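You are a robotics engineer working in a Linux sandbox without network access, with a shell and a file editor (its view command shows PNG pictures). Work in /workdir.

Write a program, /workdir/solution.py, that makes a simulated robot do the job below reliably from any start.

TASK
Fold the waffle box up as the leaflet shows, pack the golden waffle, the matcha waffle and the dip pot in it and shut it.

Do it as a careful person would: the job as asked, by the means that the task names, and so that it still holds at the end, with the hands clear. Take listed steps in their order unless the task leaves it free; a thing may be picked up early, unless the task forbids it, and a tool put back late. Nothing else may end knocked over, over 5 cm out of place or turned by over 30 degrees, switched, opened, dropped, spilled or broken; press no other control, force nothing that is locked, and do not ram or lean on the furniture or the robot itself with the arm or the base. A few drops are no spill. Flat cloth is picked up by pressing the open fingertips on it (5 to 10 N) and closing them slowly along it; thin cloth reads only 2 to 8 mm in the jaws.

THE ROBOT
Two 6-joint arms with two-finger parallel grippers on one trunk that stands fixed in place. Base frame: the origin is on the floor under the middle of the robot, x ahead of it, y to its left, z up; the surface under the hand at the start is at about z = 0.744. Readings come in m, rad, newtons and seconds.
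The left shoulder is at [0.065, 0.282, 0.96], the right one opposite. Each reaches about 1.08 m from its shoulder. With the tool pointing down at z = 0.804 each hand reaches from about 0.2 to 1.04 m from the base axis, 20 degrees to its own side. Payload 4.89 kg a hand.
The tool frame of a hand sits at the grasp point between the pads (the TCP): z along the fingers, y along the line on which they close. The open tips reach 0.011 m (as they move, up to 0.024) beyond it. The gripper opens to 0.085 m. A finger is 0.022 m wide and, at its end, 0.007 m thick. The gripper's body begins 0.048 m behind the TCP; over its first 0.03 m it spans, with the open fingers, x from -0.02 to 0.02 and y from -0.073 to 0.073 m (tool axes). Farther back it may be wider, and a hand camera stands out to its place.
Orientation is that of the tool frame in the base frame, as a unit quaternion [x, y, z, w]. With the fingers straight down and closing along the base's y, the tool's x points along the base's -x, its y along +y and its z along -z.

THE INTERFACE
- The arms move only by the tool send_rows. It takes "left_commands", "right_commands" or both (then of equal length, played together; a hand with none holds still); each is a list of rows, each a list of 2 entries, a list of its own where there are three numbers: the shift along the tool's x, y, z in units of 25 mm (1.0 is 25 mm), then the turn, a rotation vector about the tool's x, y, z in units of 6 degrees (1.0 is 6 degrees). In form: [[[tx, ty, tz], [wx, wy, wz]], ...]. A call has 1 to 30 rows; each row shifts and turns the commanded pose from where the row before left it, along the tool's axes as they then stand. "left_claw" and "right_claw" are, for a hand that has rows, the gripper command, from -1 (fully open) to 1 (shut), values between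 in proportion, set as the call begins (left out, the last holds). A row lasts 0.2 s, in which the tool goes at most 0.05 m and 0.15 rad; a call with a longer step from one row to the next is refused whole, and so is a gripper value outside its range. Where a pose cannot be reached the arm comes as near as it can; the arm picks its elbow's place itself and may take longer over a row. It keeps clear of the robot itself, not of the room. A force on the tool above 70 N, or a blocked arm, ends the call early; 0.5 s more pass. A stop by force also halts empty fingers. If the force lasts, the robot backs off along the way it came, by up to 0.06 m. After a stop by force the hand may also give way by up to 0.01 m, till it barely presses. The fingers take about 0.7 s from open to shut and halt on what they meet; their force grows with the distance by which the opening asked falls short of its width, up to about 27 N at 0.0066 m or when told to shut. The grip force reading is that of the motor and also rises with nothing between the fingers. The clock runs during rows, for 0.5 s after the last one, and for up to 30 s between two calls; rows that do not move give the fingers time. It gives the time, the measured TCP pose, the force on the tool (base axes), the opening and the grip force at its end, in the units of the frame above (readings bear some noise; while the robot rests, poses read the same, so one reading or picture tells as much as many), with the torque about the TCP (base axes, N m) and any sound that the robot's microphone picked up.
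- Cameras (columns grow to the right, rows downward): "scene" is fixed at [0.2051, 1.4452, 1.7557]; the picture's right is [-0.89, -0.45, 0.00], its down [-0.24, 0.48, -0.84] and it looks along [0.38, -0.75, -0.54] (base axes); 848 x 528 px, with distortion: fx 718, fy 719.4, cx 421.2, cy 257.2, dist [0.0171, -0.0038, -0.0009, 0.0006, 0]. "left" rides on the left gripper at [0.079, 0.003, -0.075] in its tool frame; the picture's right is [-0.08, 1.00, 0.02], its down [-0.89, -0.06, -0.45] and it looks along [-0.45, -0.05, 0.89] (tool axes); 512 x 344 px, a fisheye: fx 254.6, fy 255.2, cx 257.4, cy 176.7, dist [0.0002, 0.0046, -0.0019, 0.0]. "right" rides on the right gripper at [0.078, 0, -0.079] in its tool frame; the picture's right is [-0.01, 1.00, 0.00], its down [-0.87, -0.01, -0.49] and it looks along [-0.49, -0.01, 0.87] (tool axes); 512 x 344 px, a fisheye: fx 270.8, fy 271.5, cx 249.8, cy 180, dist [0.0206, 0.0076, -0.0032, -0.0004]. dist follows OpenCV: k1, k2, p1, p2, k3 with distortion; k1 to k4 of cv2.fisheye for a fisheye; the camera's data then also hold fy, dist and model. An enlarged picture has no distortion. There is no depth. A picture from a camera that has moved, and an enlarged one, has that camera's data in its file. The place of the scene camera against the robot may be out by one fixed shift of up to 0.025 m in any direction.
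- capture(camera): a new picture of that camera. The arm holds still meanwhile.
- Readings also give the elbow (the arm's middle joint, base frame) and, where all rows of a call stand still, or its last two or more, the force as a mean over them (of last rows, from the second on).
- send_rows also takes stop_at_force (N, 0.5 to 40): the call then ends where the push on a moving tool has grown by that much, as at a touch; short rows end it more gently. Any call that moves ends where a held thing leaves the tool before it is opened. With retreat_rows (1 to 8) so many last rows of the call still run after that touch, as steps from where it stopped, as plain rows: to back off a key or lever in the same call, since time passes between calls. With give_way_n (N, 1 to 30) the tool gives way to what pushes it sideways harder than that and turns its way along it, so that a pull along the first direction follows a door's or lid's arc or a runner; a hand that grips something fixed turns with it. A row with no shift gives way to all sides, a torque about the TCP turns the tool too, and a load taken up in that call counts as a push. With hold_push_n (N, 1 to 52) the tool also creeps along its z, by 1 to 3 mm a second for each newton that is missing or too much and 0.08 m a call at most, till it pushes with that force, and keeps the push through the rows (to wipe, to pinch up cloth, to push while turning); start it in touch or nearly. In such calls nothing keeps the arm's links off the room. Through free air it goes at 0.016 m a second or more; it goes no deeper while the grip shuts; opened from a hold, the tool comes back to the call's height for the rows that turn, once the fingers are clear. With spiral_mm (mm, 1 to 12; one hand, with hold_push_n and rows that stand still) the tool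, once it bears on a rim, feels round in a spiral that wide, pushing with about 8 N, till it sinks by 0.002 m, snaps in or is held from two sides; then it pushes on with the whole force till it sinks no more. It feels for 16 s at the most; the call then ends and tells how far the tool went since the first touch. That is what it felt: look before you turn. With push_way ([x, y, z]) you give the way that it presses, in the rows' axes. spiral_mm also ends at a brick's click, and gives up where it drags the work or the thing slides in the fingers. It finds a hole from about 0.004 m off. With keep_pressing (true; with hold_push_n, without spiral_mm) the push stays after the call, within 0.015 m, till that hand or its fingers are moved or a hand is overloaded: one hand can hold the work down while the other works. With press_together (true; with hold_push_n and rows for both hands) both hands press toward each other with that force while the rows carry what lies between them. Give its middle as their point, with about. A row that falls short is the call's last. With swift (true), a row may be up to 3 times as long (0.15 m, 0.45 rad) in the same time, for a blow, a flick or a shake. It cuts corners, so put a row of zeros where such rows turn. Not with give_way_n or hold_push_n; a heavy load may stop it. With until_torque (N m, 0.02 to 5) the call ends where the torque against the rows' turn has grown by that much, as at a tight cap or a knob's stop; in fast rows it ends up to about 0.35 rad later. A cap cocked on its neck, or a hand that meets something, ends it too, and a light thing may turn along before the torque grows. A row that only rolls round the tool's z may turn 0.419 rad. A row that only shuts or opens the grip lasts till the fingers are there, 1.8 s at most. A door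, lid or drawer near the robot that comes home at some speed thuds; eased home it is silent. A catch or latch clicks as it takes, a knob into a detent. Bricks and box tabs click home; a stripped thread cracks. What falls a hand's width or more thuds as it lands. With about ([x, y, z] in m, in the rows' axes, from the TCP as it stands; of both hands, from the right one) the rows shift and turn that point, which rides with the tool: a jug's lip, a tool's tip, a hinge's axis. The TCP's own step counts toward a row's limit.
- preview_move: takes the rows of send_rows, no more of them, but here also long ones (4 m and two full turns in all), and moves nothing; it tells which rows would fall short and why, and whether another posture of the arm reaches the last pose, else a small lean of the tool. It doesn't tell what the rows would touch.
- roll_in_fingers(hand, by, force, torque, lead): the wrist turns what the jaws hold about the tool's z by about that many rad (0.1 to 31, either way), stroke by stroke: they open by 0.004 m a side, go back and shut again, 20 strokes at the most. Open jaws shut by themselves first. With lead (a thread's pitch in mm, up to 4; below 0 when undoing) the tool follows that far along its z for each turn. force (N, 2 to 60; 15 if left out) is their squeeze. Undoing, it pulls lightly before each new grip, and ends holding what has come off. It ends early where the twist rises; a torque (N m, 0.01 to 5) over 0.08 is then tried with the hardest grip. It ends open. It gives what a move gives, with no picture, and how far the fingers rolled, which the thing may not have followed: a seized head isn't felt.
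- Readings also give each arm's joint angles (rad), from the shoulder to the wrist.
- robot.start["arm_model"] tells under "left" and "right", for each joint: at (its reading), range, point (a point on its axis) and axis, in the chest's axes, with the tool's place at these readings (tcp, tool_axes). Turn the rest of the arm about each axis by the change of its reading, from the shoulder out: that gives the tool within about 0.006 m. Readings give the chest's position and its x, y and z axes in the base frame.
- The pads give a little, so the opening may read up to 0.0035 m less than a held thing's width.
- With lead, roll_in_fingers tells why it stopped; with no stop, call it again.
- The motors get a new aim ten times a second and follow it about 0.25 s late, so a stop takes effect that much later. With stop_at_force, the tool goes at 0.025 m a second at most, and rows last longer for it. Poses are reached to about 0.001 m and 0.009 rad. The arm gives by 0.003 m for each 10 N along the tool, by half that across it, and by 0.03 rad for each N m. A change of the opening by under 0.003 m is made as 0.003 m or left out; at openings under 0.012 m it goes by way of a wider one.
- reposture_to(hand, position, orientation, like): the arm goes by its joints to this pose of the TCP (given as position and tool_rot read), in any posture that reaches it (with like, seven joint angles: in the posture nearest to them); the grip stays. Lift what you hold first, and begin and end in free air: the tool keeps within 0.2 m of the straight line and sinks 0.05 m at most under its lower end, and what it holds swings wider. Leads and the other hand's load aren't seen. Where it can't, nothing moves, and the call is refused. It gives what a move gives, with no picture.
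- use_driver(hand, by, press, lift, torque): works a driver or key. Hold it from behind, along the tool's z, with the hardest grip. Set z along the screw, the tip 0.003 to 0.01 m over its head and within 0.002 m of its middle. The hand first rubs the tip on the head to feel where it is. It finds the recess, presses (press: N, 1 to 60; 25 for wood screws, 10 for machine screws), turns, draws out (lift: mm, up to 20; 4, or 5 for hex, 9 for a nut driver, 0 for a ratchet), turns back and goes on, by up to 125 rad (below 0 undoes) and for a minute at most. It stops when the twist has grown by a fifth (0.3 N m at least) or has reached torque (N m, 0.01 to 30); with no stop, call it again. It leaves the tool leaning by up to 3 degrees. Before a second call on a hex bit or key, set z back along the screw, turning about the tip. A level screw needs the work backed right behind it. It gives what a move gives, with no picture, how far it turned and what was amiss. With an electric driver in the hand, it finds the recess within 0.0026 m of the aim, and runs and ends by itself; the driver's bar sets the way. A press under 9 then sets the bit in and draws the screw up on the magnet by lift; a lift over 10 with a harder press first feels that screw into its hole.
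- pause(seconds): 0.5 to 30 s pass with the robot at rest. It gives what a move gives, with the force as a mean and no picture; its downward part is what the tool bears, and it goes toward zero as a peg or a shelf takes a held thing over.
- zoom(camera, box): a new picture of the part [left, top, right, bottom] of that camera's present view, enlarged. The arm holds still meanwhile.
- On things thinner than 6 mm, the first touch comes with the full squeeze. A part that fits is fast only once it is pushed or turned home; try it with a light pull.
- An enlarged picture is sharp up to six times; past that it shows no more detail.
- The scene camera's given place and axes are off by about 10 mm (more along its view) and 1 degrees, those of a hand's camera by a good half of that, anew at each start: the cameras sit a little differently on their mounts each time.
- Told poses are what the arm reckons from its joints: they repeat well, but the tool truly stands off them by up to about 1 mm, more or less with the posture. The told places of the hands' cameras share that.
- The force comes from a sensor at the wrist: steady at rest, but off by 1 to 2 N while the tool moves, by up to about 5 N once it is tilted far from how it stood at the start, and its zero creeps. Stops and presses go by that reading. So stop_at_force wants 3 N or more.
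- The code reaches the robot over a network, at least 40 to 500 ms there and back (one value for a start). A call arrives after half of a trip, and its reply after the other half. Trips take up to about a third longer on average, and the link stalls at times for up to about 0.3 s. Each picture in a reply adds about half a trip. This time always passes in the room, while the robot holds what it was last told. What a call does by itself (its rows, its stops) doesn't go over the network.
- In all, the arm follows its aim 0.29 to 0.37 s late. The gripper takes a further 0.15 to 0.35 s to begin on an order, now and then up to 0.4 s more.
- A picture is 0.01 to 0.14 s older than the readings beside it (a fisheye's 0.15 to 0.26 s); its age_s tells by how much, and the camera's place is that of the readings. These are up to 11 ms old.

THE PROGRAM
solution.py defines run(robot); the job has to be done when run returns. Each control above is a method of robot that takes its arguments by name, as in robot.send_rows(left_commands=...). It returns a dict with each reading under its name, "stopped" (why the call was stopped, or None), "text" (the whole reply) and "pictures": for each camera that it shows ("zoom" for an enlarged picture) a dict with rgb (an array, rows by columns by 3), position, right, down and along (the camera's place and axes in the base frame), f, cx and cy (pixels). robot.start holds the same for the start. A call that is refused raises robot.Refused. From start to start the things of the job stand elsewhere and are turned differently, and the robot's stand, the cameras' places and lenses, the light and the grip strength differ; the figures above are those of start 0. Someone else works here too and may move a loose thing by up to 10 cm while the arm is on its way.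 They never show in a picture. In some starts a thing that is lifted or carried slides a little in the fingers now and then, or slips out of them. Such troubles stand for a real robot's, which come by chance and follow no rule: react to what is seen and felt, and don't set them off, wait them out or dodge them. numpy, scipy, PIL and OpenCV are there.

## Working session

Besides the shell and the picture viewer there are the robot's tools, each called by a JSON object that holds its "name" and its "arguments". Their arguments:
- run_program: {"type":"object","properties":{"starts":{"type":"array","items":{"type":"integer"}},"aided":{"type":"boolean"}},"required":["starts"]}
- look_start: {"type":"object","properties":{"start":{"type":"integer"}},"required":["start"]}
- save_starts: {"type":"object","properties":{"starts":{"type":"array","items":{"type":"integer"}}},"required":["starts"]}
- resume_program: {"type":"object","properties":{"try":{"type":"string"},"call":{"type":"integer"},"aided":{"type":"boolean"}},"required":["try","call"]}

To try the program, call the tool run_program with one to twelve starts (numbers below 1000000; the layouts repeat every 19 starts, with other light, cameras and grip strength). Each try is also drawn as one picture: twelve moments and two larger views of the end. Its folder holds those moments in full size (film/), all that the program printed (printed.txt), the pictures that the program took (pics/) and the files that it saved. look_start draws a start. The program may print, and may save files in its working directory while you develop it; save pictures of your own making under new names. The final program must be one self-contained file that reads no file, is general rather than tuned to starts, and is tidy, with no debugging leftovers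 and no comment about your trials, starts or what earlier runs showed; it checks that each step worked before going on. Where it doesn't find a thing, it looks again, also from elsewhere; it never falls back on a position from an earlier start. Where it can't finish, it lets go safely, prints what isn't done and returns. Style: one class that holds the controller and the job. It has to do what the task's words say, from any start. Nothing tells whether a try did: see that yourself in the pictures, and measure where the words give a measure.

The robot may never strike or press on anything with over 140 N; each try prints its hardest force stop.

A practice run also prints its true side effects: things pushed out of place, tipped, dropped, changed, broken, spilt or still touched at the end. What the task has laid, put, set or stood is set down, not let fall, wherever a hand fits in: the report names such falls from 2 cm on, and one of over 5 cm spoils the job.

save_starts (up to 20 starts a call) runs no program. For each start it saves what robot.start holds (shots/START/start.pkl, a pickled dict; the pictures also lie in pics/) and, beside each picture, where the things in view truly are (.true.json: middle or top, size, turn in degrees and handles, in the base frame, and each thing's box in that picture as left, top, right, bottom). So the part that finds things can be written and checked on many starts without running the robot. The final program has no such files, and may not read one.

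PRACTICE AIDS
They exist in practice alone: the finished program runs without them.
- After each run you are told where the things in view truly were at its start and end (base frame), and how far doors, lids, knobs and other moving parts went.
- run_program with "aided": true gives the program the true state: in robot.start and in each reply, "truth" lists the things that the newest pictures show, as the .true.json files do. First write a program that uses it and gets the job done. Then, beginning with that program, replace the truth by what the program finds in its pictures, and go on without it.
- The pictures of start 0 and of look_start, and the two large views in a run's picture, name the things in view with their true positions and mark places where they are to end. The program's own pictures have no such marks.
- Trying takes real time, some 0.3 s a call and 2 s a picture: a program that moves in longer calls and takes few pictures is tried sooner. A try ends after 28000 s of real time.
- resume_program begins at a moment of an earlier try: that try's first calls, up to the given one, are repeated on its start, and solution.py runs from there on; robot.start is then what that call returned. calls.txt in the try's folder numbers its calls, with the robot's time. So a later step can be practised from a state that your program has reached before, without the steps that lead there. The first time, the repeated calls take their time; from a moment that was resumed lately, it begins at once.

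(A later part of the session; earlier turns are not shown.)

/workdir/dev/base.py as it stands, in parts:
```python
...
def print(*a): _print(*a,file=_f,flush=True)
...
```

{"name": "run_program", "arguments": {"starts": [134,137,141,135,136,138,140,143,145,148,150,151], "aided": true}}

```text
start 134: the program ran to its end; ended at 2295 s after 752 calls; force stops 1, the hardest at 70 N; side effects: wb matcha was dropped, not set down; matcha waffle was let fall 22 cm into its place; picture: runs/070_start134/film.png
truly, at the start (base frame, m): waffle box middle [0.839, 0.011, 0.742], turned 169.0 degrees; golden waffle middle [0.869, -0.385, 0.75], turned -44.0 degrees; waffle box inside top [0.839, 0.009, 0.744], turned 169.0 degrees; matcha waffle middle [0.648, -0.347, 0.75], turned 113.0 degrees; dip pot middle [0.958, -0.382, 0.753], turned 70.0 degrees; waffle box right front ear middle [0.743, 0.134, 0.742], turned to -0.0 degrees (shut 90.0, open 0.0); waffle box right side middle [0.723, 0.034, 0.742], turned to -0.0 degrees (shut 90.0, open 0.0); waffle box lid flap middle [0.782, -0.278, 0.742], turned to 0.0 degrees (shut 90.0, open 0.0); waffle box right back ear middle [0.704, -0.067, 0.742], turned to 0.0 degrees (shut 90.0, open 0.0); waffle box right lid wing middle [0.695, -0.169, 0.742], turned to 0.0 degrees (shut 90.0, open 0.0); waffle box front wall middle [0.859, 0.112, 0.742], turned to -0.0 degrees (shut 90.0, open 0.0); waffle box wall top middle [0.865, 0.142, 0.742], turned to -0.0 degrees (shut 90.0, open 0.0); waffle box inner wall middle [0.87, 0.171, 0.742], turned to -0.0 degrees (shut 90.0, open 0.0); waffle box lid middle [0.8, -0.186, 0.742], turned to 0.0 degrees (shut 90.0, open 0.0); waffle box back wall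 middle [0.819, -0.09, 0.742], turned to -0.0 degrees (shut 90.0, open 0.0)
truly, at the end (base frame, m): waffle box middle [0.682, 0.139, 0.742], turned -178.0 degrees; golden waffle middle [0.738, 0.133, 0.753], turned -88.0 degrees; waffle box inside top [0.682, 0.137, 0.744], turned -178.0 degrees; matcha waffle middle [0.658, -0.083, 0.75], turned 171.0 degrees; dip pot middle [0.958, -0.382, 0.753], turned 70.0 degrees
truly, parts that move: waffle box right front ear turns from 90 (shut) to 0 (open) degrees: -0 at the start, -34.1 to 143.6 on the way, 89.6 at the end; waffle box right side turns from 90 (shut) to 0 (open) degrees: -0 at the start, -0 to 148.1 on the way, 90.2 at the end; waffle box lid flap turns from 90 (shut) to 0 (open) degrees: 0 at the start, 0 to 115.1 on the way, 59.2 at the end; waffle box right back ear turns from 90 (shut) to 0 (open) degrees: 0 at the start, -34 to 145.4 on the way, 85.6 at the end; waffle box right lid wing turns from 90 (shut) to 0 (open) degrees: 0 at the start, 0 to 161.1 on the way, 96.2 at the end; waffle box front wall turns from 90 (shut) to 0 (open) degrees: -0 at the start, -0 to 90.5 on the way, 89.5 at the end; waffle box wall top turns from 90 (shut) to 0 (open) degrees: -0 at the start, -0 to 97.2 on the way, 80.8 at the end; waffle box inner wall turns from 90 (shut) to 0 (open) degrees: -0 at the start, -0 to 107.4 on the way, 98.3 at the end
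Gave up because the matcha waffle can't be found. Not done: pack (matcha waffle); push aside (matcha waffle); pack (dip pot); draw in (dip pot); raise lid (back wall, lid, flap); shut (back wall, lid, flap).

start 137: the program ran to its end; ended at 2343 s after 832 calls; force stops 0; side effects: none; picture: runs/070_start137/film.png
truly, at the start (base frame, m): waffle box middle [0.775, 0.021, 0.743], turned -175.0 degrees; golden waffle middle [0.71, -0.399, 0.752], turned -164.0 degrees; waffle box inside top [0.775, 0.019, 0.744], turned -175.0 degrees; matcha waffle middle [0.868, -0.502, 0.752], turned 32.0 degrees; dip pot middle [0.893, -0.363, 0.754], turned -135.0 degrees; waffle box right side middle [0.657, 0.01, 0.743], turned to -0.0 degrees (shut 90.0, open 0.0); waffle box right front ear middle [0.647, 0.112, 0.743], turned to -0.0 degrees (shut 90.0, open 0.0); waffle box right back ear middle [0.667, -0.092, 0.743], turned to 0.0 degrees (shut 90.0, open 0.0); waffle box right lid wing middle [0.687, -0.193, 0.743], turned to 0.0 degrees (shut 90.0, open 0.0); waffle box front wall middle [0.765, 0.124, 0.743], turned to -0.0 degrees (shut 90.0, open 0.0); waffle box lid flap middle [0.803, -0.272, 0.743], turned to 0.0 degrees (shut 90.0, open 0.0); waffle box wall top middle [0.762, 0.154, 0.743], turned to -0.0 degrees (shut 90.0, open 0.0); waffle box inner wall middle [0.759, 0.183, 0.743], turned to -0.0 degrees (shut 90.0, open 0.0); waffle box back wall middle [0.785, -0.082, 0.743], turned to -0.0 degrees (shut 90.0, open 0.0); waffle box lid middle [0.794, -0.179, 0.743], turned to 0.0 degrees (shut 90.0, open 0.0)
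truly, at the end (base frame, m): waffle box middle [0.7, 0.105, 0.743], turned -177.0 degrees; golden waffle middle [0.752, 0.108, 0.755], turned -87.0 degrees; waffle box inside top [0.7, 0.103, 0.744], turned -177.0 degrees; matcha waffle middle [0.701, 0.102, 0.755], turned 93.0 degrees; dip pot middle [0.645, 0.103, 0.757], turned -118.0 degrees
truly, parts that move: waffle box right side turns from 90 (shut) to 0 (open) degrees: -0 at the start, -0 to 150.2 on the way, 89.5 at the end; waffle box right front ear turns from 90 (shut) to 0 (open) degrees: -0 at the start, -42.3 to 145.8 on the way, 89.6 at the end; waffle box right back ear turns from 90 (shut) to 0 (open) degrees: 0 at the start, -42.3 to 144.7 on the way, 89.5 at the end; waffle box right lid wing turns from 90 (shut) to 0 (open) degrees: 0 at the start, 0 to 162.3 on the way, 96.1 at the end; waffle box front wall turns from 90 (shut) to 0 (open) degrees: -0 at the start, -0 to 90.5 on the way, 89.5 at the end; waffle box lid flap turns from 90 (shut) to 0 (open) degrees: 0 at the start, 0 to 114.2 on the way, 87.6 at the end; waffle box wall top turns from 90 (shut) to 0 (open) degrees: -0 at the start, -0 to 97.2 on the way, 85.5 at the end; waffle box inner wall turns from 90 (shut) to 0 (open) degrees: -0 at the start, -0 to 109.2 on the way, 93.7 at the end

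start 141: the program ran to its end; ended at 2852 s after 1162 calls; force stops 0; side effects: none; picture: runs/070_start141/film.png
truly, at the start (base frame, m): waffle box middle [0.786, 0.224, 0.746], turned 158.0 degrees; golden waffle middle [0.871, -0.254, 0.755], turned 86.0 degrees; waffle box inside top [0.785, 0.223, 0.748], turned 158.0 degrees; matcha waffle middle [0.767, -0.463, 0.755], turned 103.0 degrees; dip pot middle [0.854, -0.369, 0.757], turned 35.0 degrees; waffle box right lid wing middle [0.61, 0.074, 0.746], turned to 0.0 degrees (shut 90.0, open 0.0); waffle box right back ear middle [0.638, 0.173, 0.746], turned to 0.0 degrees (shut 90.0, open 0.0); waffle box right side middle [0.676, 0.268, 0.746], turned to 0.0 degrees (shut 90.0, open 0.0); waffle box lid middle [0.711, 0.037, 0.746], turned to -0.0 degrees (shut 90.0, open 0.0); waffle box back wall middle [0.747, 0.128, 0.746], turned to -0.0 degrees (shut 90.0, open 0.0); waffle box lid flap middle [0.676, -0.049, 0.746], turned to 0.0 degrees (shut 90.0, open 0.0); waffle box right front ear middle [0.714, 0.363, 0.746], turned to -0.0 degrees (shut 90.0, open 0.0); waffle box left lid wing middle [0.809, -0.006, 0.746], turned to 0.0 degrees (shut 90.0, open 0.0); waffle box left back ear middle [0.857, 0.085, 0.746], turned to 0.0 degrees (shut 90.0, open 0.0); waffle box front wall middle [0.824, 0.32, 0.746], turned to -0.0 degrees (shut 90.0, open 0.0); waffle box left side middle [0.895, 0.18, 0.746], turned to -0.0 degrees (shut 90.0, open 0.0)
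truly, at the end (base frame, m): waffle box middle [0.729, 0.224, 0.746], turned -177.0 degrees; golden waffle middle [0.784, 0.226, 0.758], turned 93.0 degrees; waffle box inside top [0.729, 0.223, 0.748], turned -177.0 degrees; matcha waffle middle [0.731, 0.222, 0.758], turned 93.0 degrees; dip pot middle [0.678, 0.22, 0.76], turned 44.0 degrees
truly, parts that move: waffle box right lid wing turns from 90 (shut) to 0 (open) degrees: 0 at the start, 0 to 161.9 on the way, 92.8 at the end; waffle box right back ear turns from 90 (shut) to 0 (open) degrees: 0 at the start, -38.1 to 143.2 on the way, 89.5 at the end; waffle box right side turns from 90 (shut) to 0 (open) degrees: 0 at the start, 0 to 149.2 on the way, 89.2 at the end; waffle box lid turns from 90 (shut) to 0 (open) degrees: -0 at the start, -0.1 to 92 on the way, 92 at the end; waffle box back wall turns from 90 (shut) to 0 (open) degrees: -0 at the start, -0 to 90.5 on the way, 87.6 at the end; waffle box lid flap turns from 90 (shut) to 0 (open) degrees: 0 at the start, 0 to 113.9 on the way, 87.7 at the end; waffle box right front ear turns from 90 (shut) to 0 (open) degrees: -0 at the start, -38.2 to 144.7 on the way, 89.6 at the end; waffle box left lid wing turns from 90 (shut) to 0 (open) degrees: 0 at the start, 0 to 158.4 on the way, 88.2 at the end

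start 135: the program ran to its end; ended at 2558 s after 927 calls; force stops 0; side effects: none; picture: runs/070_start135/film.png
truly, at the start (base frame, m): waffle box middle [0.812, 0.155, 0.75], turned 7.0 degrees; golden waffle middle [1.043, 0.084, 0.758], turned -103.0 degrees; waffle box inside top [0.812, 0.157, 0.751], turned 7.0 degrees; matcha waffle middle [0.925, -0.134, 0.758], turned -170.0 degrees; dip pot middle [1.045, -0.147, 0.76], turned 116.0 degrees; waffle box left back ear middle [0.683, 0.243, 0.75], turned to 0.0 degrees (shut 90.0, open 0.0); waffle box left lid wing middle [0.681, 0.346, 0.75], turned to 0.0 degrees (shut 90.0, open 0.0); waffle box back wall middle [0.8, 0.258, 0.75], turned to -0.0 degrees (shut 90.0, open 0.0); waffle box lid middle [0.788, 0.355, 0.75], turned to 0.0 degrees (shut 90.0, open 0.0); waffle box left side middle [0.695, 0.141, 0.75], turned to -0.0 degrees (shut 90.0, open 0.0); waffle box lid flap middle [0.777, 0.448, 0.75], turned to 0.0 degrees (shut 90.0, open 0.0); waffle box right lid wing middle [0.894, 0.371, 0.75], turned to 0.0 degrees (shut 90.0, open 0.0); waffle box right back ear middle [0.917, 0.271, 0.75], turned to 0.0 degrees (shut 90.0, open 0.0); waffle box right side middle [0.929, 0.169, 0.75], turned to -0.0 degrees (shut 90.0, open 0.0); waffle box left front ear middle [0.707, 0.039, 0.75], turned to -0.0 degrees (shut 90.0, open 0.0); waffle box front wall middle [0.824, 0.053, 0.75], turned to -0.0 degrees (shut 90.0, open 0.0)
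truly, at the end (base frame, m): 
truly, parts that move: waffle box left back ear turns from 90 (shut) to 0 (open) degrees: 0 at the start, -37.7 to 145.6 on the way, 89.5 at the end; waffle box left lid wing turns from 90 (shut) to 0 (open) degrees: 0 at the start, 0 to 160.8 on the way, 94.9 at the end; waffle box back wall turns from 90 (shut) to 0 (open) degrees: -0 at the start, -0.1 to 90.5 on the way, 88.1 at the end; waffle box lid turns from 90 (shut) to 0 (open) degrees: 0 at the start, -0.3 to 92.2 on the way, 92.2 at the end; waffle box left side turns from 90 (shut) to 0 (open) degrees: -0 at the start, -0 to 149.1 on the way, 89.3 at the end; waffle box lid flap turns from 90 (shut) to 0 (open) degrees: 0 at the start, 0 to 116.9 on the way, 87.7 at the end; waffle box right lid wing turns from 90 (shut) to 0 (open) degrees: 0 at the start, 0 to 158.5 on the way, 89.7 at the end; waffle box right back ear turns from 90 (shut) to 0 (open) degrees: 0 at the start, -41.7 to 144.8 on the way, 89.5 at the end

start 136: the program ran to its end; ended at 2159 s after 787 calls; force stops 0; side effects: none; picture: runs/070_start136/film.png
truly, at the start (base frame, m): waffle box middle [0.778, -0.195, 0.75], turned -24.0 degrees; golden waffle middle [0.896, -0.475, 0.758], turned 78.0 degrees; waffle box inside top [0.778, -0.194, 0.751], turned -24.0 degrees; matcha waffle middle [0.69, -0.541, 0.758], turned 29.0 degrees; dip pot middle [0.605, -0.415, 0.76], turned 6.0 degrees; waffle box left back ear middle [0.713, -0.053, 0.75], turned to 0.0 degrees (shut 90.0, open 0.0); waffle box left side middle [0.67, -0.146, 0.75], turned to -0.0 degrees (shut 90.0, open 0.0); waffle box left lid wing middle [0.765, 0.035, 0.75], turned to 0.0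 degrees (shut 90.0, open 0.0); waffle box left front ear middle [0.628, -0.24, 0.75], turned to -0.0 degrees (shut 90.0, open 0.0); waffle box back wall middle [0.82, -0.101, 0.75], turned to -0.0 degrees (shut 90.0, open 0.0); waffle box lid middle [0.861, -0.012, 0.75], turned to 0.0 degrees (shut 90.0, open 0.0); waffle box front wall middle [0.735, -0.289, 0.75], turned to -0.0 degrees (shut 90.0, open 0.0); waffle box wall top middle [0.723, -0.316, 0.75], turned to -0.0 degrees (shut 90.0, open 0.0)
truly, at the end (base frame, m): 
truly, parts that move: waffle box left back ear turns from 90 (shut) to 0 (open) degrees: 0 at the start, -38.7 to 144.8 on the way, 89.5 at the end; waffle box left side turns from 90 (shut) to 0 (open) degrees: -0 at the start, -0 to 149.2 on the way, 89.3 at the end; waffle box left lid wing turns from 90 (shut) to 0 (open) degrees: 0 at the start, 0 to 160.8 on the way, 94.4 at the end; waffle box left front ear turns from 90 (shut) to 0 (open) degrees: -0 at the start, -38.8 to 144.7 on the way, 89.6 at the end; waffle box back wall turns from 90 (shut) to 0 (open) degrees: -0 at the start, -0 to 90.5 on the way, 87.8 at the end; waffle box lid turns from 90 (shut) to 0 (open) degrees: 0 at the start, 0 to 92.5 on the way, 92.5 at the end; waffle box front wall turns from 90 (shut) to 0 (open) degrees: -0 at the start, -0 to 90.5 on the way, 89.5 at the end; waffle box wall top turns from 90 (shut) to 0 (open) degrees: -0 at the start, -0 to 97.6 on the way, 81 at the end

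start 138: the program ran to its end; ended at 2440 s after 833 calls; force stops 0; side effects: none; picture: runs/070_start138/film.png
truly, at the start (base frame, m): waffle box middle [0.829, 0.152, 0.736], turned 31.0 degrees; golden waffle middle [0.919, -0.22, 0.743], turned 135.0 degrees; waffle box inside top [0.828, 0.154, 0.737], turned 31.0 degrees; matcha waffle middle [1.05, -0.296, 0.743], turned -68.0 degrees; dip pot middle [0.762, -0.253, 0.746], turned 42.0 degrees; waffle box left lid wing middle [0.633, 0.274, 0.736], turned to 0.0 degrees (shut 90.0, open 0.0); waffle box lid middle [0.727, 0.325, 0.736], turned to 0.0 degrees (shut 90.0, open 0.0); waffle box left back ear middle [0.675, 0.18, 0.736], turned to 0.0 degrees (shut 90.0, open 0.0); waffle box back wall middle [0.776, 0.241, 0.736], turned to -0.0 degrees (shut 90.0, open 0.0); waffle box lid flap middle [0.679, 0.406, 0.736], turned to 0.0 degrees (shut 90.0, open 0.0); waffle box right lid wing middle [0.817, 0.383, 0.736], turned to 0.0 degrees (shut 90.0, open 0.0); waffle box left side middle [0.727, 0.092, 0.736], turned to -0.0 degrees (shut 90.0, open 0.0); waffle box right back ear middle [0.878, 0.3, 0.736], turned to 0.0 degrees (shut 90.0, open 0.0); waffle box right side middle [0.931, 0.212, 0.736], turned to -0.0 degrees (shut 90.0, open 0.0); waffle box left front ear middle [0.779, 0.004, 0.736], turned to -0.0 degrees (shut 90.0, open 0.0); waffle box front wall middle [0.881, 0.063, 0.736], turned to -0.0 degrees (shut 90.0, open 0.0)
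truly, at the end (base frame, m): 
truly, parts that move: waffle box left lid wing turns from 90 (shut) to 0 (open) degrees: 0 at the start, 0 to 161.2 on the way, 94.3 at the end; waffle box lid turns from 90 (shut) to 0 (open) degrees: 0 at the start, -0.1 to 93.7 on the way, 93.7 at the end; waffle box left back ear turns from 90 (shut) to 0 (open) degrees: 0 at the start, -33.4 to 144.3 on the way, 89.5 at the end; waffle box back wall turns from 90 (shut) to 0 (open) degrees: -0 at the start, -0 to 90.5 on the way, 87.7 at the end; waffle box lid flap turns from 90 (shut) to 0 (open) degrees: 0 at the start, 0 to 117.8 on the way, 86.1 at the end; waffle box right lid wing turns from 90 (shut) to 0 (open) degrees: 0 at the start, 0 to 160.5 on the way, 88.1 at the end; waffle box left side turns from 90 (shut) to 0 (open) degrees: -0 at the start, -0 to 148 on the way, 89.6 at the end; waffle box right back ear turns from 90 (shut) to 0 (open) degrees: 0 at the start, -33.8 to 145.5 on the way, 89.5 at the end

start 140: the program ran to its end; ended at 3063 s after 1052 calls; force stops 0; side effects: wb plain broken; picture: runs/070_start140/film.png
truly, at the start (base frame, m): waffle box middle [0.702, 0.353, 0.734], turned 53.0 degrees; golden waffle middle [0.917, 0.234, 0.742], turned 174.0 degrees; waffle box inside top [0.7, 0.354, 0.736], turned 53.0 degrees; matcha waffle middle [0.884, 0.067, 0.742], turned 32.0 degrees; dip pot middle [0.964, 0.033, 0.744], turned -9.0 degrees; waffle box lid middle [0.542, 0.475, 0.734], turned to 0.0 degrees (shut 90.0, open 0.0); waffle box back wall middle [0.62, 0.416, 0.734], turned to -0.0 degrees (shut 90.0, open 0.0); waffle box right lid wing middle [0.604, 0.562, 0.734], turned to 0.0 degrees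 (shut 90.0, open 0.0); waffle box lid flap middle [0.468, 0.532, 0.734], turned to 0.0 degrees (shut 90.0, open 0.0); waffle box right back ear middle [0.692, 0.509, 0.734], turned to 0.0 degrees (shut 90.0, open 0.0); waffle box left lid wing middle [0.474, 0.392, 0.734], turned to 0.0 degrees (shut 90.0, open 0.0); waffle box left back ear middle [0.549, 0.321, 0.734], turned to 0.0 degrees (shut 90.0, open 0.0); waffle box right side middle [0.773, 0.447, 0.734], turned to -0.0 degrees (shut 90.0, open 0.0); waffle box left side middle [0.63, 0.259, 0.734], turned to 0.0 degrees (shut 90.0, open 0.0); waffle box front wall middle [0.784, 0.29, 0.734], turned to -0.0 degrees (shut 90.0, open 0.0); waffle box right front ear middle [0.855, 0.384, 0.734], turned to -0.0 degrees (shut 90.0, open 0.0)
truly, at the end (base frame, m): 
truly, parts that move: waffle box lid turns from 90 (shut) to 0 (open) degrees: 0 at the start, -0.1 to 92.2 on the way, 92.2 at the end; waffle box back wall turns from 90 (shut) to 0 (open) degrees: -0 at the start, -0.2 to 90.5 on the way, 87.6 at the end; waffle box right lid wing turns from 90 (shut) to 0 (open) degrees: 0 at the start, 0 to 159.7 on the way, 94.9 at the end; waffle box lid flap turns from 90 (shut) to 0 (open) degrees: 0 at the start, 0 to 117.5 on the way, 87.5 at the end; waffle box right back ear turns from 90 (shut) to 0 (open) degrees: 0 at the start, -44 to 143.4 on the way, 89.5 at the end; waffle box left lid wing turns from 90 (shut) to 0 (open) degrees: 0 at the start, -0.1 to 162.1 on the way, 95.5 at the end; waffle box left back ear turns from 90 (shut) to 0 (open) degrees: 0 at the start, -46.9 to 145 on the way, 89.5 at the end; waffle box right side turns from 90 (shut) to 0 (open) degrees: -0 at the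 start, -0 to 150.7 on the way, 90.3 at the end

start 143: the program ran to its end; ended at 2231 s after 826 calls; force stops 0; side effects: none; picture: runs/070_start143/film.png
truly, at the start (base frame, m): waffle box middle [0.805, 0.022, 0.734], turned 149.0 degrees; golden waffle middle [0.667, -0.356, 0.742], turned 168.0 degrees; waffle box inside top [0.804, 0.02, 0.735], turned 149.0 degrees; matcha waffle middle [0.801, -0.366, 0.742], turned 64.0 degrees; dip pot middle [0.874, -0.457, 0.743], turned -38.0 degrees; waffle box right back ear middle [0.651, -0.005, 0.734], turned to 0.0 degrees (shut 90.0, open 0.0); waffle box right lid wing middle [0.608, -0.098, 0.734], turned to 0.0 degrees (shut 90.0, open 0.0); waffle box right side middle [0.704, 0.083, 0.734], turned to 0.0 degrees (shut 90.0, open 0.0); waffle box lid flap middle [0.653, -0.23, 0.734], turned to 0.0 degrees (shut 90.0, open 0.0); waffle box back wall middle [0.752, -0.066, 0.734], turned to -0.0 degrees (shut 90.0, open 0.0); waffle box lid middle [0.701, -0.15, 0.734], turned to -0.0 degrees (shut 90.0, open 0.0); waffle box right front ear middle [0.757, 0.171, 0.734], turned to -0.0 degrees (shut 90.0, open 0.0); waffle box left lid wing middle [0.791, -0.209, 0.734], turned to 0.0 degrees (shut 90.0, open 0.0); waffle box front wall middle [0.859, 0.11, 0.734], turned to -0.0 degrees (shut 90.0, open 0.0)
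truly, at the end (base frame, m): waffle box middle [0.74, 0.081, 0.734], turned 169.0 degrees; golden waffle middle [0.794, 0.068, 0.745], turned -100.0 degrees; waffle box inside top [0.74, 0.079, 0.735], turned 169.0 degrees; matcha waffle middle [0.747, 0.076, 0.745], turned 79.0 degrees
truly, parts that move: waffle box right back ear turns from 90 (shut) to 0 (open) degrees: 0 at the start, -30.2 to 144.5 on the way, 89.5 at the end; waffle box right lid wing turns from 90 (shut) to 0 (open) degrees: 0 at the start, 0 to 162.6 on the way, 96.5 at the end; waffle box right side turns from 90 (shut) to 0 (open) degrees: 0 at the start, 0 to 147.3 on the way, 90.3 at the end; waffle box lid flap turns from 90 (shut) to 0 (open) degrees: 0 at the start, 0 to 115.2 on the way, 88.2 at the end; waffle box back wall turns from 90 (shut) to 0 (open) degrees: -0 at the start, -0.2 to 90.5 on the way, 87.6 at the end; waffle box lid turns from 90 (shut) to 0 (open) degrees: -0 at the start, -0.1 to 91.4 on the way, 91.4 at the end; waffle box right front ear turns from 90 (shut) to 0 (open) degrees: -0 at the start, -30.3 to 146.1 on the way, 89.6 at the end; waffle box left lid wing turns from 90 (shut) to 0 (open) degrees: 0 at the start, 0 to 159.9 on the way, 89.1 at the end

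start 145: the program ran to its end; ended at 2173 s after 851 calls; force stops 0; side effects: none; picture: runs/070_start145/film.png
truly, at the start (base frame, m): waffle box middle [0.779, -0.097, 0.739], turned 157.0 degrees; golden waffle middle [0.637, -0.455, 0.748], turned -98.0 degrees; waffle box inside top [0.779, -0.099, 0.741], turned 157.0 degrees; matcha waffle middle [0.781, -0.493, 0.748], turned 70.0 degrees; dip pot middle [0.88, -0.58, 0.749], turned -125.0 degrees; waffle box right side middle [0.671, -0.051, 0.739], turned to 0.0 degrees (shut 90.0, open 0.0); waffle box lid flap middle [0.664, -0.368, 0.739], turned to 0.0 degrees (shut 90.0, open 0.0); waffle box right back ear middle [0.63, -0.145, 0.739], turned to 0.0 degrees (shut 90.0, open 0.0); waffle box right front ear middle [0.711, 0.043, 0.739], turned to -0.0 degrees (shut 90.0, open 0.0); waffle box right lid wing middle [0.6, -0.243, 0.739], turned to 0.0 degrees (shut 90.0, open 0.0); waffle box lid middle [0.7, -0.282, 0.739], turned to 0.0 degrees (shut 90.0, open 0.0); waffle box back wall middle [0.739, -0.192, 0.739], turned to -0.0 degrees (shut 90.0, open 0.0); waffle box front wall middle [0.82, -0.002, 0.739], turned to -0.0 degrees (shut 90.0, open 0.0); waffle box wall top middle [0.831, 0.025, 0.739], turned to -0.0 degrees (shut 90.0, open 0.0); waffle box left lid wing middle [0.798, -0.328, 0.739], turned to 0.0 degrees (shut 90.0, open 0.0); waffle box inner wall middle [0.843, 0.052, 0.739], turned to -0.0 degrees (shut 90.0, open 0.0)
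truly, at the end (base frame, m): waffle box middle [0.773, 0.069, 0.739], turned -179.0 degrees
truly, parts that move: waffle box right side turns from 90 (shut) to 0 (open) degrees: 0 at the start, 0 to 147.8 on the way, 89.8 at the end; waffle box lid flap turns from 90 (shut) to 0 (open) degrees: 0 at the start, 0 to 115.2 on the way, 87.8 at the end; waffle box right back ear turns from 90 (shut) to 0 (open) degrees: 0 at the start, -32.4 to 146.2 on the way, 89.5 at the end; waffle box right front ear turns from 90 (shut) to 0 (open) degrees: -0 at the start, -32.5 to 148.3 on the way, 89.6 at the end; waffle box right lid wing turns from 90 (shut) to 0 (open) degrees: 0 at the start, 0 to 159.5 on the way, 90.5 at the end; waffle box lid turns from 90 (shut) to 0 (open) degrees: 0 at the start, -0.2 to 91.9 on the way, 91.9 at the end; waffle box back wall turns from 90 (shut) to 0 (open) degrees: -0 at the start, -0.2 to 90.5 on the way, 87.6 at the end; waffle box front wall turns from 90 (shut) to 0 (open) degrees: -0 at the start, -0 to 90.5 on the way, 89.5 at the end

start 148: the program ran to its end; ended at 1416 s after 473 calls; force stops 4, the hardest at 80 N; side effects: none; picture: runs/070_start148/film.png
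truly, at the start (base frame, m): waffle box middle [0.809, 0.232, 0.736], turned 155.0 degrees; golden waffle middle [0.966, -0.262, 0.746], turned 3.0 degrees; waffle box inside top [0.808, 0.231, 0.738], turned 155.0 degrees; matcha waffle middle [0.824, -0.238, 0.746], turned 96.0 degrees; dip pot middle [0.939, -0.057, 0.746], turned -75.0 degrees; waffle box right front ear middle [0.744, 0.375, 0.736], turned to -0.0 degrees (shut 90.0, open 0.0); waffle box right side middle [0.701, 0.281, 0.736], turned to 0.0 degrees (shut 90.0, open 0.0); waffle box front wall middle [0.852, 0.326, 0.736], turned to -0.0 degrees (shut 90.0, open 0.0); waffle box wall top middle [0.864, 0.353, 0.736], turned to -0.0 degrees (shut 90.0, open 0.0); waffle box inner wall middle [0.876, 0.38, 0.736], turned to -0.0 degrees (shut 90.0, open 0.0); waffle box right back ear middle [0.659, 0.188, 0.736], turned to 0.0 degrees (shut 90.0, open 0.0); waffle box lid flap middle [0.686, -0.036, 0.736], turned to 0.0 degrees (shut 90.0, open 0.0); waffle box back wall middle [0.766, 0.138, 0.736], turned to -0.0 degrees (shut 90.0, open 0.0); waffle box left front ear middle [0.959, 0.276, 0.736], turned to -0.0 degrees (shut 90.0, open 0.0); waffle box left side middle [0.916, 0.183, 0.736], turned to -0.0 degrees (shut 90.0, open 0.0); waffle box left lid wing middle [0.821, 0.002, 0.736], turned to 0.0 degrees (shut 90.0, open 0.0)
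truly, at the end (base frame, m): waffle box middle [0.758, 0.23, 0.736], turned 167.0 degrees; golden waffle middle [0.966, -0.262, 0.746], turned 3.0 degrees; waffle box inside top [0.757, 0.228, 0.738], turned 167.0 degrees; matcha waffle middle [0.824, -0.238, 0.746], turned 96.0 degrees; dip pot middle [0.939, -0.057, 0.746], turned -75.0 degrees
truly, parts that move: waffle box right front ear turns from 90 (shut) to 0 (open) degrees: -0 at the start, -37.6 to 143.6 on the way, 89.6 at the end; waffle box right side turns from 90 (shut) to 0 (open) degrees: 0 at the start, 0 to 149 on the way, 89.7 at the end; waffle box front wall turns from 90 (shut) to 0 (open) degrees: -0 at the start, -0 to 90.5 on the way, 89.5 at the end; waffle box wall top turns from 90 (shut) to 0 (open) degrees: -0 at the start, -0 to 97.6 on the way, 80.5 at the end; waffle box inner wall turns from 90 (shut) to 0 (open) degrees: -0 at the start, -0 to 109.8 on the way, 98.6 at the end; waffle box right back ear turns from 90 (shut) to 0 (open) degrees: 0 at the start, -37.5 to 145.3 on the way, 84.4 at the end; waffle box lid flap turns from 90 (shut) to 0 (open) degrees: 0 at the start, 0 to 117.4 on the way, 59.4 at the end; waffle box back wall turns from 90 (shut) to 0 (open) degrees: -0 at the start, -0 to 90.5 on the way, 29.3 at the end
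Gave up because the right arm stopped: stopped in row 21 (right hand): the force on the tool passed its limit at 75 N (the readings are from after the stop); the commanded pose is now the measured one. Not done: pack (golden waffle); push aside (golden waffle); pack (matcha waffle); push aside (matcha waffle); pack (dip pot); draw in (dip pot); raise lid (back wall, lid, flap); shut (back wall, lid, flap).

start 150: the program ran to its end; ended at 2734 s after 956 calls; force stops 0; side effects: none; picture: runs/070_start150/film.png
truly, at the start (base frame, m): waffle box middle [0.827, 0.318, 0.74], turned 36.0 degrees; golden waffle middle [0.791, -0.139, 0.749], turned -7.0 degrees; waffle box inside top [0.826, 0.32, 0.742], turned 36.0 degrees; matcha waffle middle [1.053, -0.097, 0.749], turned 169.0 degrees; dip pot middle [0.762, 0.021, 0.75], turned 114.0 degrees; waffle box lid middle [0.71, 0.482, 0.74], turned to 0.0 degrees (shut 90.0, open 0.0); waffle box left lid wing middle [0.621, 0.423, 0.74], turned to 0.0 degrees (shut 90.0, open 0.0); waffle box back wall middle [0.767, 0.402, 0.74], turned to -0.0 degrees (shut 90.0, open 0.0); waffle box left back ear middle [0.672, 0.333, 0.74], turned to 0.0 degrees (shut 90.0, open 0.0); waffle box lid flap middle [0.656, 0.558, 0.74], turned to 0.0 degrees (shut 90.0, open 0.0); waffle box right lid wing middle [0.796, 0.547, 0.74], turned to 0.0 degrees (shut 90.0, open 0.0); waffle box left side middle [0.731, 0.25, 0.74], turned to -0.0 degrees (shut 90.0, open 0.0); waffle box right back ear middle [0.864, 0.47, 0.74], turned to 0.0 degrees (shut 90.0, open 0.0); waffle box right side middle [0.924, 0.387, 0.74], turned to -0.0 degrees (shut 90.0, open 0.0); waffle box front wall middle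 [0.887, 0.234, 0.74], turned to -0.0 degrees (shut 90.0, open 0.0); waffle box left front ear middle [0.791, 0.166, 0.74], turned to -0.0 degrees (shut 90.0, open 0.0)
truly, at the end (base frame, m): 
truly, parts that move: waffle box lid turns from 90 (shut) to 0 (open) degrees: 0 at the start, 0 to 92.4 on the way, 92.4 at the end; waffle box left lid wing turns from 90 (shut) to 0 (open) degrees: 0 at the start, 0 to 161.3 on the way, 93.8 at the end; waffle box back wall turns from 90 (shut) to 0 (open) degrees: -0 at the start, -0.3 to 90.5 on the way, 87.9 at the end; waffle box left back ear turns from 90 (shut) to 0 (open) degrees: 0 at the start, -42.4 to 145 on the way, 89.5 at the end; waffle box lid flap turns from 90 (shut) to 0 (open) degrees: 0 at the start, 0 to 117.2 on the way, 87.4 at the end; waffle box right lid wing turns from 90 (shut) to 0 (open) degrees: 0 at the start, 0 to 160.9 on the way, 90.5 at the end; waffle box left side turns from 90 (shut) to 0 (open) degrees: -0 at the start, -0 to 150.2 on the way, 89.6 at the end; waffle box right back ear turns from 90 (shut) to 0 (open) degrees: 0 at the start, -41.8 to 144.9 on the way, 89.5 at the end

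start 151: the program ran to its end; ended at 1356 s after 415 calls; force stops 1, the hardest at 70 N; side effects: none; picture: runs/070_start151/film.png
truly, at the start (base frame, m): waffle box middle [0.754, 0.427, 0.743], turned 77.0 degrees; golden waffle middle [0.831, 0.11, 0.751], turned -168.0 degrees; waffle box inside top [0.752, 0.427, 0.745], turned 77.0 degrees; matcha waffle middle [1.087, 0.278, 0.751], turned 82.0 degrees; dip pot middle [0.724, 0.192, 0.753], turned 62.0 degrees; waffle box lid flap middle [0.466, 0.492, 0.743], turned to 0.0 degrees (shut 90.0, open 0.0); waffle box lid middle [0.557, 0.471, 0.743], turned to 0.0 degrees (shut 90.0, open 0.0); waffle box left lid wing middle [0.53, 0.368, 0.743], turned to 0.0 degrees (shut 90.0, open 0.0); waffle box right lid wing middle [0.578, 0.577, 0.743], turned to 0.0 degrees (shut 90.0, open 0.0); waffle box back wall middle [0.653, 0.45, 0.743], turned to -0.0 degrees (shut 90.0, open 0.0); waffle box left back ear middle [0.628, 0.335, 0.743], turned to 0.0 degrees (shut 90.0, open 0.0); waffle box right back ear middle [0.68, 0.565, 0.743], turned to 0.0 degrees (shut 90.0, open 0.0); waffle box left side middle [0.728, 0.312, 0.743], turned to -0.0 degrees (shut 90.0, open 0.0); waffle box right side middle [0.78, 0.542, 0.743], turned to -0.0 degrees (shut 90.0, open 0.0)
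truly, at the end (base frame, m): waffle box middle [0.549, 0.454, 0.743], turned 44.0 degrees; golden waffle middle [0.831, 0.11, 0.751], turned -168.0 degrees; waffle box inside top [0.548, 0.455, 0.745], turned 44.0 degrees; matcha waffle middle [1.087, 0.278, 0.751], turned 82.0 degrees; dip pot middle [0.724, 0.192, 0.753], turned 62.0 degrees; waffle box left side middle [0.481, 0.389, 0.77], turned to 83.7 degrees (shut 90.0, open 0.0); waffle box left back ear middle [0.448, 0.465, 0.773], turned to 80.8 degrees (shut 90.0, open 0.0); waffle box left front ear middle [0.551, 0.357, 0.773], turned to 93.7 degrees (shut 90.0, open 0.0); waffle box inner wall middle [0.617, 0.382, 0.804], turned to 35.4 degrees (shut 90.0, open 0.0); waffle box front wall middle [0.616, 0.384, 0.76], turned to 40.2 degrees (shut 90.0, open 0.0); waffle box wall top middle [0.629, 0.37, 0.781], turned to 55.6 degrees (shut 90.0, open 0.0); waffle box right back ear middle [0.542, 0.552, 0.77], turned to 85.0 degrees (shut 90.0, open 0.0); waffle box right front ear middle [0.646, 0.443, 0.77], turned to 85.9 degrees (shut 90.0, open 0.0); waffle box right side middle [0.615, 0.517, 0.77], turned to 89.6 degrees (shut 90.0, open 0.0); waffle box back wall middle [0.478, 0.529, 0.743], turned to 0.0 degrees (shut 90.0, open 0.0); waffle box lid middle [0.41, 0.6, 0.743], turned to -0.0 degrees (shut 90.0, open 0.0)
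truly, parts that move: waffle box lid flap turns from 90 (shut) to 0 (open) degrees: 0 at the start, 0 to 0 on the way, 0 at the end; waffle box lid turns from 90 (shut) to 0 (open) degrees: 0 at the start, -0.1 to 0.2 on the way, -0 at the end; waffle box left lid wing turns from 90 (shut) to 0 (open) degrees: 0 at the start, 0 to 0.1 on the way, 0 at the end; waffle box right lid wing turns from 90 (shut) to 0 (open) degrees: 0 at the start, 0 to 0 on the way, 0 at the end; waffle box back wall turns from 90 (shut) to 0 (open) degrees: -0 at the start, -0.3 to 0.1 on the way, 0 at the end; waffle box left back ear turns from 90 (shut) to 0 (open) degrees: 0 at the start, -34.1 to 144.9 on the way, 80.8 at the end; waffle box right back ear turns from 90 (shut) to 0 (open) degrees: 0 at the start, -42.9 to 145 on the way, 85 at the end; waffle box left side turns from 90 (shut) to 0 (open) degrees: -0 at the start, -0 to 148.2 on the way, 83.7 at the end
Gave up because the left hand finds nothing to press on. Not done: roll front (front wall, wall top, inner wall); break wall (back wall, lid, flap); fold up (left wing); fold up (right wing); fold up (flap); pack (golden waffle); push aside (golden waffle); pack (matcha waffle); push aside (matcha waffle); pack (dip pot); draw in (dip pot); raise lid (back wall, lid, flap); shut (back wall, lid, flap).
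```

```bash
cd /workdir; grep -H 'TROUBLE\|FORCED\|EXC' runs/070*/log.txt | sed 's/runs.070_start//; s/.log.txt//' | cut -c1-130; awk '/STEP pack matcha/{f=1} f' runs/070_start134/log.txt | head -24 | sed 's/  */ /g; s/\[ /[/g; s/ \]/]/g' | cut -c1-230
```

```text
134:993 TROUBLE the right arm stopped: stopped in row 10 (right hand): the force on the tool passed its limit at 70 N (the reading
134:2032 TROUBLE the matcha waffle has slipped out
134:2122 TROUBLE the matcha waffle can't be found
134:2208 TROUBLE the matcha waffle can't be found
134:2289 TROUBLE the matcha waffle can't be found
135:200 TROUBLE the pad doesn't feel the card's edge
135:1761 TROUBLE the right hand has nowhere to look from
138:1928 FORCED pot at wall
140:1872 TROUBLE the golden waffle has slipped out
140:2452 FORCED pot at wall
141:1512 TROUBLE the golden waffle leaves no room
141:1681 TROUBLE the golden waffle leaves no room
141:2163 TROUBLE the matcha waffle leaves no room
141:2294 TROUBLE the dip pot has moved
145:1675 FORCED pot at wall
145:2128 TROUBLE the lid is not folded
148:1293 TROUBLE the right arm stopped: stopped in row 9 (right hand): the force on the tool passed its limit at 79 N (the reading
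148:1331 TROUBLE the right arm stopped: stopped in row 22 (right hand): the force on the tool passed its limit at 78 N (the readin
148:1371 TROUBLE the right arm stopped: stopped in row 22 (right hand): the force on the tool passed its limit at 80 N (the readin
148:1409 TROUBLE the right arm stopped: stopped in row 21 (right hand): the force on the tool passed its limit at 75 N (the readin
150:2187 FORCED pot at wall
151:978 TROUBLE the right arm stopped: stopped in row 4 (left hand): the force on the tool passed its limit at 70 N (the readings 
151:1096 TROUBLE the tabs don't click home
151:1218 TROUBLE the left hand finds nothing to press on
151:1343 TROUBLE the left hand finds nothing to press on
1868 STEP pack matcha waffle
1883 view 66 right
1883 found [106.1 51.4 21.] m: true-est [-1.1 0.1 -0.2] yaw 0 t0 [103 48 20]
1883 direct right 31 pick 43 put 36
1890 resync right [-1.6 0.7 -0.] 0.005
1892 view 67 right
1892 food_shift [-1. 1. 0.] 1.00 m: true-est [-1.1 0.1 -0.2] yaw 0 t0 [103 48 20] 0
2010 touch at 47.5, squeeze 3.1, 1.0 N
2016 >> ['heard: thud', 'stopped in row 14 (right hand): the held thing left the tool; the commanded pose is now the measured one']
2032 TROUBLE the matcha waffle has slipped out
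2032 STEP pack matcha waffle
2046 view 68 left
2046 box 0.76 0.78 0.79 0.76 true-est [-0.9 -0.9 -0.7] yaw 0.3 t0 BW 32/31 L 5/6
2058 view 69 left
2058 box 0.67 0.70 0.67 0.67 true-est [-1.2 -0.7 -0.7] yaw 0.2 t0 BW 33/31 L 2/6
2072 resync left [-1.2 -0.7 -1.7] 0.004
2078 view 70 right
2083 view 71 right
2087 view 72 right
2103 resync left [1.1 1.7 -0.7] 0.005
2105 view 73 left
2109 view 74 left
2122 view 75 right
2122 TROUBLE the matcha waffle can't be found
```

```bash
cd /workdir && awk '/STEP pack golden/{f=1} /STEP push_aside/{f=0} f' runs/070_start140/log.txt | grep -v ' view \| box \|resync' | sed 's/  */ /g; s/\[ /[/g; s/ \]/]/g' | cut -c1-200; cat > tmp/gr.py <<'EOF'
import glob,re,sys
for d in sorted(sum((glob.glob('/workdir/runs/'+g) for g in sys.argv[1:]),[])):
    L=open(d+'/log.txt').read().split('\n'); out=[]
    for i,l in enumerate(L):
        if ' touch at' in l:
            f=[x for x in L[:i] if 'food_shift' in x or ' found' in x][-1]; m=re.search(r'([gmd]): true-est.*\[\s*(\d+)\s+(\d+)\s+(\d+)\]',f)
            if not m or m[1]=='d': continue
            t=re.search(r'at ([\d.]+), squeeze ([\d.]+), ([\d.]+)',l); nx=' '.join(L[i+1:i+5])
            out.append('%s%s %+.1f s%s %sN%s'%(m[1],m[3],float(t[1])-int(m[3]),t[2][0],t[3],' SLIP' if 'slipped' in nx else ''))
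    if out: print(d[-12:].replace('_start',':').lstrip('/'),' | '.join(out))
EOF
python3 tmp/gr.py '06[4-8]_*' '070_*'
```

```text
1702 STEP pack golden waffle
1718 tray left room 25 cost 0 true-est [0.1 9.8 37.4] yaw 0.2 t29
1743 tray l at [-0.1 24.6 8.] err [-0.1 -0. 0.] F [-0.2 -0.1 0.4] w0.0 BW=30.4 L=5.2 RBE=85.8 true-est [0. -1.4 -0.6] yaw 0.2 t0
1745 sw l [-29.7 149.6] F [0.3 0.1] 
1767 found [106.4 49. 21.] g: true-est [-0.5 -0. -0.1] yaw 0 t0 [105 50 19]
1767 direct left 44 pick 45 put 45
1776 food_shift [0. 0. 0.] 1.00 g: true-est [0.5 0. -0.1] yaw 0 t0 [105 50 19] 0
1838 >> ['stopped in row 3 (left hand): the held thing left the tool; the commanded pose is now the measured one']
1848 >> ['stopped in row 3 (left hand): the held thing left the tool; the commanded pose is now the measured one']
1855 touch at 48.7, squeeze 6.2, 0.0 N
1872 TROUBLE the golden waffle has slipped out
1872 STEP pack golden waffle
1886 >> ['heard: thud']
1924 found [107.4 45. 21.] g: true-est [-0.3 -0.7 -0.1] yaw 0 t180 [105 50 19]
1924 direct left 39 pick 45 put 45
1934 food_shift [0. 0. 0.] 1.00 g: true-est [-0.3 -0.7 -0.1] yaw 0 t180 [105 50 19] 0
2042 touch at 42.6, squeeze 3.1, 2.6 N
2059 food_shift [0. 2. 0.] 0.82 g: true-est [-1.3 -0.2 0.] yaw 0 t180 [105 50 19] 0
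2108 packed [106.8 45.2 21.] g: true-est [-0.1 -0.7 -0.1] yaw -0 t180 [105 50 19]
2108 at [20.8 3.6 3. 90.1]
066:102 g50 -2.1 s6 1.3N | m50 -0.6 s6 1.4N
066:104 g49 -0.6 s3 1.4N | g49 -0.9 s3 1.2N | m49 -1.5 s3 2.3N
066:108 g52 -0.6 s3 3.2N | g52 -0.6 s3 2.8N | m52 -1.4 s3 4.6N
066:96 g48 -0.2 s3 1.8N | m48 -0.5 s3 2.1N
066:97 g47 -0.4 s3 3.8N | g47 -1.8 s3 4.4N | m47 -1.0 s3 3.6N | m47 -1.2 s3 4.2N
066:98 g50 +0.2 s3 1.6N | m50 -0.5 s3 3.9N | m50 -0.5 s3 3.3N | m50 -0.6 s3 2.6N
067:100 g49 +0.5 s3 2.4N | m49 -0.3 s3 2.2N
067:102 g50 -2.8 s6 1.3N | m50 -1.5 s6 1.5N
067:105 g46 -0.9 s6 1.9N | m46 -0.1 s6 1.5N
067:106 g45 -1.7 s3 2.3N | m45 -0.8 s3 2.3N
067:107 g46 -1.0 s3 2.0N | m46 -1.4 s3 1.8N
067:109 g52 -0.4 s3 1.0N | g52 -1.9 s3 1.4N | m52 -0.4 s3 1.4N
067:110 g44 +0.4 s3 1.7N | g44 -0.5 s3 2.2N | m44 +0.4 s3 2.3N
067:112 g48 -0.5 s3 1.5N | m48 +0.5 s6 2.9N | m48 -0.5 s3 2.1N
067:113 g48 -1.5 s3 3.6N | m48 -0.9 s3 3.5N
067:97 g47 -0.6 s3 3.2N | m47 -0.4 s3 3.4N | m47 -1.1 s3 4.7N
067:99 g51 +0.2 s6 1.5N
068:101 g48 -0.4 s3 2.9N | m48 -0.5 s3 4.0N
068:104 g49 -0.6 s3 1.1N | g49 -1.2 s3 1.5N | m49 -1.4 s3 2.3N
068:106 g45 -1.3 s3 2.1N | m45 -0.4 s3 1.2N
068:111 g51 -0.4 s3 2.7N | m51 -0.7 s3 3.0N | m51 -0.5 s3 3.5N
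068:114 g47 -0.6 s3 1.6N | m47 -0.5 s3 2.2N | m47 -0.8 s3 2.5N
068:115 g48 -0.6 s3 1.6N | m48 -0.1 s3 1.0N
068:117 g50 -1.1 s3 1.7N | m50 -0.4 s3 1.2N | m50 -0.3 s3 1.0N
068:120 g48 -0.4 s3 2.3N | m48 -0.4 s3 3.5N
068:127 g52 -0.5 s3 3.4N | g52 -1.2 s3 4.0N | m52 -0.9 s3 5.2N
068:130 g51 +0.2 s3 2.1N | m51 +0.5 s3 1.6N | m51 -0.4 s3 2.2N
068:99 g51 -0.6 s6 1.0N | m51 -0.5 s6 1.3N
070:134 g48 -1.7 s6 0.8N | m48 -0.5 s3 1.0N SLIP
070:135 g47 -0.6 s3 1.6N | m47 -0.7 s3 1.3N | m47 -1.4 s3 2.2N
070:136 g50 -0.3 s3 2.0N | m50 +0.4 s3 1.4N | m50 -0.3 s3 1.7N
070:137 g51 -1.2 s3 1.5N | m51 -0.4 s3 2.1N
070:138 g49 +0.4 s3 2.8N | m49 +0.4 s3 2.9N
070:140 g50 -1.3 s6 0.0N SLIP | g50 -7.4 s3 2.6N | m50 -1.3 s3 1.5N
070:141 g48 -0.5 s3 1.1N | m48 -0.3 s3 1.3N | m48 -1.3 s6 4.4N
070:143 g46 -0.6 s3 1.3N | m46 -0.2 s3 1.2N
070:145 g46 -1.4 s3 7.8N | m46 -1.3 s3 7.3N
070:150 g48 -0.5 s3 1.9N | m48 +0.5 s3 1.0N | m48 -0.4 s3 2.1N
```

```bash
cd /workdir && awk '$2>1826 && $2<1862' runs/070_start140/calls.txt | cut -c1-100 | paste -sd'|'; ls runs/070_start140 | grep -v view | head; grep -c 'left the tool' runs/070*/log.txt runs/068*/log.txt | sed 's/runs.0//; s/.log.txt//; s/_start/_/' | paste -sd' '; grep -h -B2 'touch at' runs/070_start134/log.txt runs/070_start141/log.txt runs/070_start145/log.txt | cut -c1-80
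```

```text
543 1827.7 s send_rows|544 1829.4 s send_rows|545 1830.8 s pause|546 1832.2 s pause|547 1833.6 s pause|548 1835.0 s pause|549 1836.4 s pause|550 1838.3 s send_rows|551 1840.0 s send_rows|552 1841.4 s pause|553 1842.8 s pause|554 1844.2 s pause|555 1845.6 s pause|556 1847.6 s send_rows|557 1849.3 s send_rows|558 1850.7 s pause|559 1852.1 s pause|560 1853.5 s pause|561 1854.9 s pause|562 1857.2 s send_rows|563 1861.3 s send_rows
calls.txt
film
film.png
log.txt
pics
printed.txt
solution.py
70_134:2 70_135:1 70_136:0 70_137:1 70_138:1 70_140:2 70_141:1 70_143:0 70_145:0 70_148:1 70_150:2 70_151:0 68_101:1 68_104:2 68_106:1 68_111:1 68_114:0 68_115:1 68_117:1 68_118:1 68_120:2 68_127:1 68_130:1 68_99:1
1577 food_shift [ 0. -1.  0.] 1.00 g: true-est [-0.5  1.2 -0.2] yaw -0 t0 [103  
1705 >> ['stopped in row 3 (right hand): the held thing left the tool; the comma
1730 touch at 46.3, squeeze 6.2, 0.8 N
--
1892 view 67 right
1892 food_shift [-1.  1.  0.] 1.00 m: true-est [-1.1  0.1 -0.2] yaw 0 t0 [103  4
2010 touch at 47.5, squeeze 3.1, 1.0 N
--
1321 view 50 right
1321 food_shift [0. 0. 0.] 0.96 g: true-est [ 1.3 -0.5 -0. ] yaw -0 t0 [102  48 
1400 touch at 47.5, squeeze 3.1, 1.1 N
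--
1816 view 77 right
1816 food_shift [0. 0. 0.] 1.00 m: true-est [ 2.8 -0.8 -0. ] yaw -0 t0 [102  48 
1903 touch at 47.7, squeeze 3.1, 1.3 N
--
1934 food_shift [ 0. -1.  0.] 0.98 m: true-est [ 0.4 -0.2 -0. ] yaw 1 t0 [102  4
2029 >> ['stopped in row 3 (right hand): the held thing left the tool; the comma
2055 touch at 46.7, squeeze 6.2, 4.4 N
--
2356 view 102 right
2356 food_shift [-1.  1.  0.] 0.94 d: true-est [ 1.2  0.1 -0. ] yaw -44 t0 [48 4
2426 touch at 46.7, squeeze 0.0, 3.1 N
--
2465 view 104 right
2465 food_shift [-3.  0.  0.] 0.86 d: true-est [-0.4  0.7 -0. ] yaw 42 t0 [48 48
2520 touch at 47.0, squeeze 0.0, 0.9 N
--
1187 view 49 right
1187 food_shift [0. 0. 0.] 1.00 g: true-est [ 0.9  0.4 -0.4] yaw 0 t0 [97 46 19]
1289 touch at 44.6, squeeze 3.1, 7.8 N
--
1430 view 58 right
1430 food_shift [0. 0. 0.] 1.00 m: true-est [-0.6 -0.5 -0.4] yaw 0 t0 [97 46 19]
1540 touch at 44.7, squeeze 3.1, 7.3 N
--
1681 view 67 right
1681 food_shift [2. 1. 0.] 0.78 d: true-est [ 0.8  0.1 -0.4] yaw 37 t0 [47 47 22
1742 touch at 44.8, squeeze 0.0, 1.6 N
--
1808 STEP draw_in dip pot
1824 resync left [-1.1 -1.2 -0.6] 0.005
1890 touch at 45.2, squeeze 0.0, 1.3 N
```

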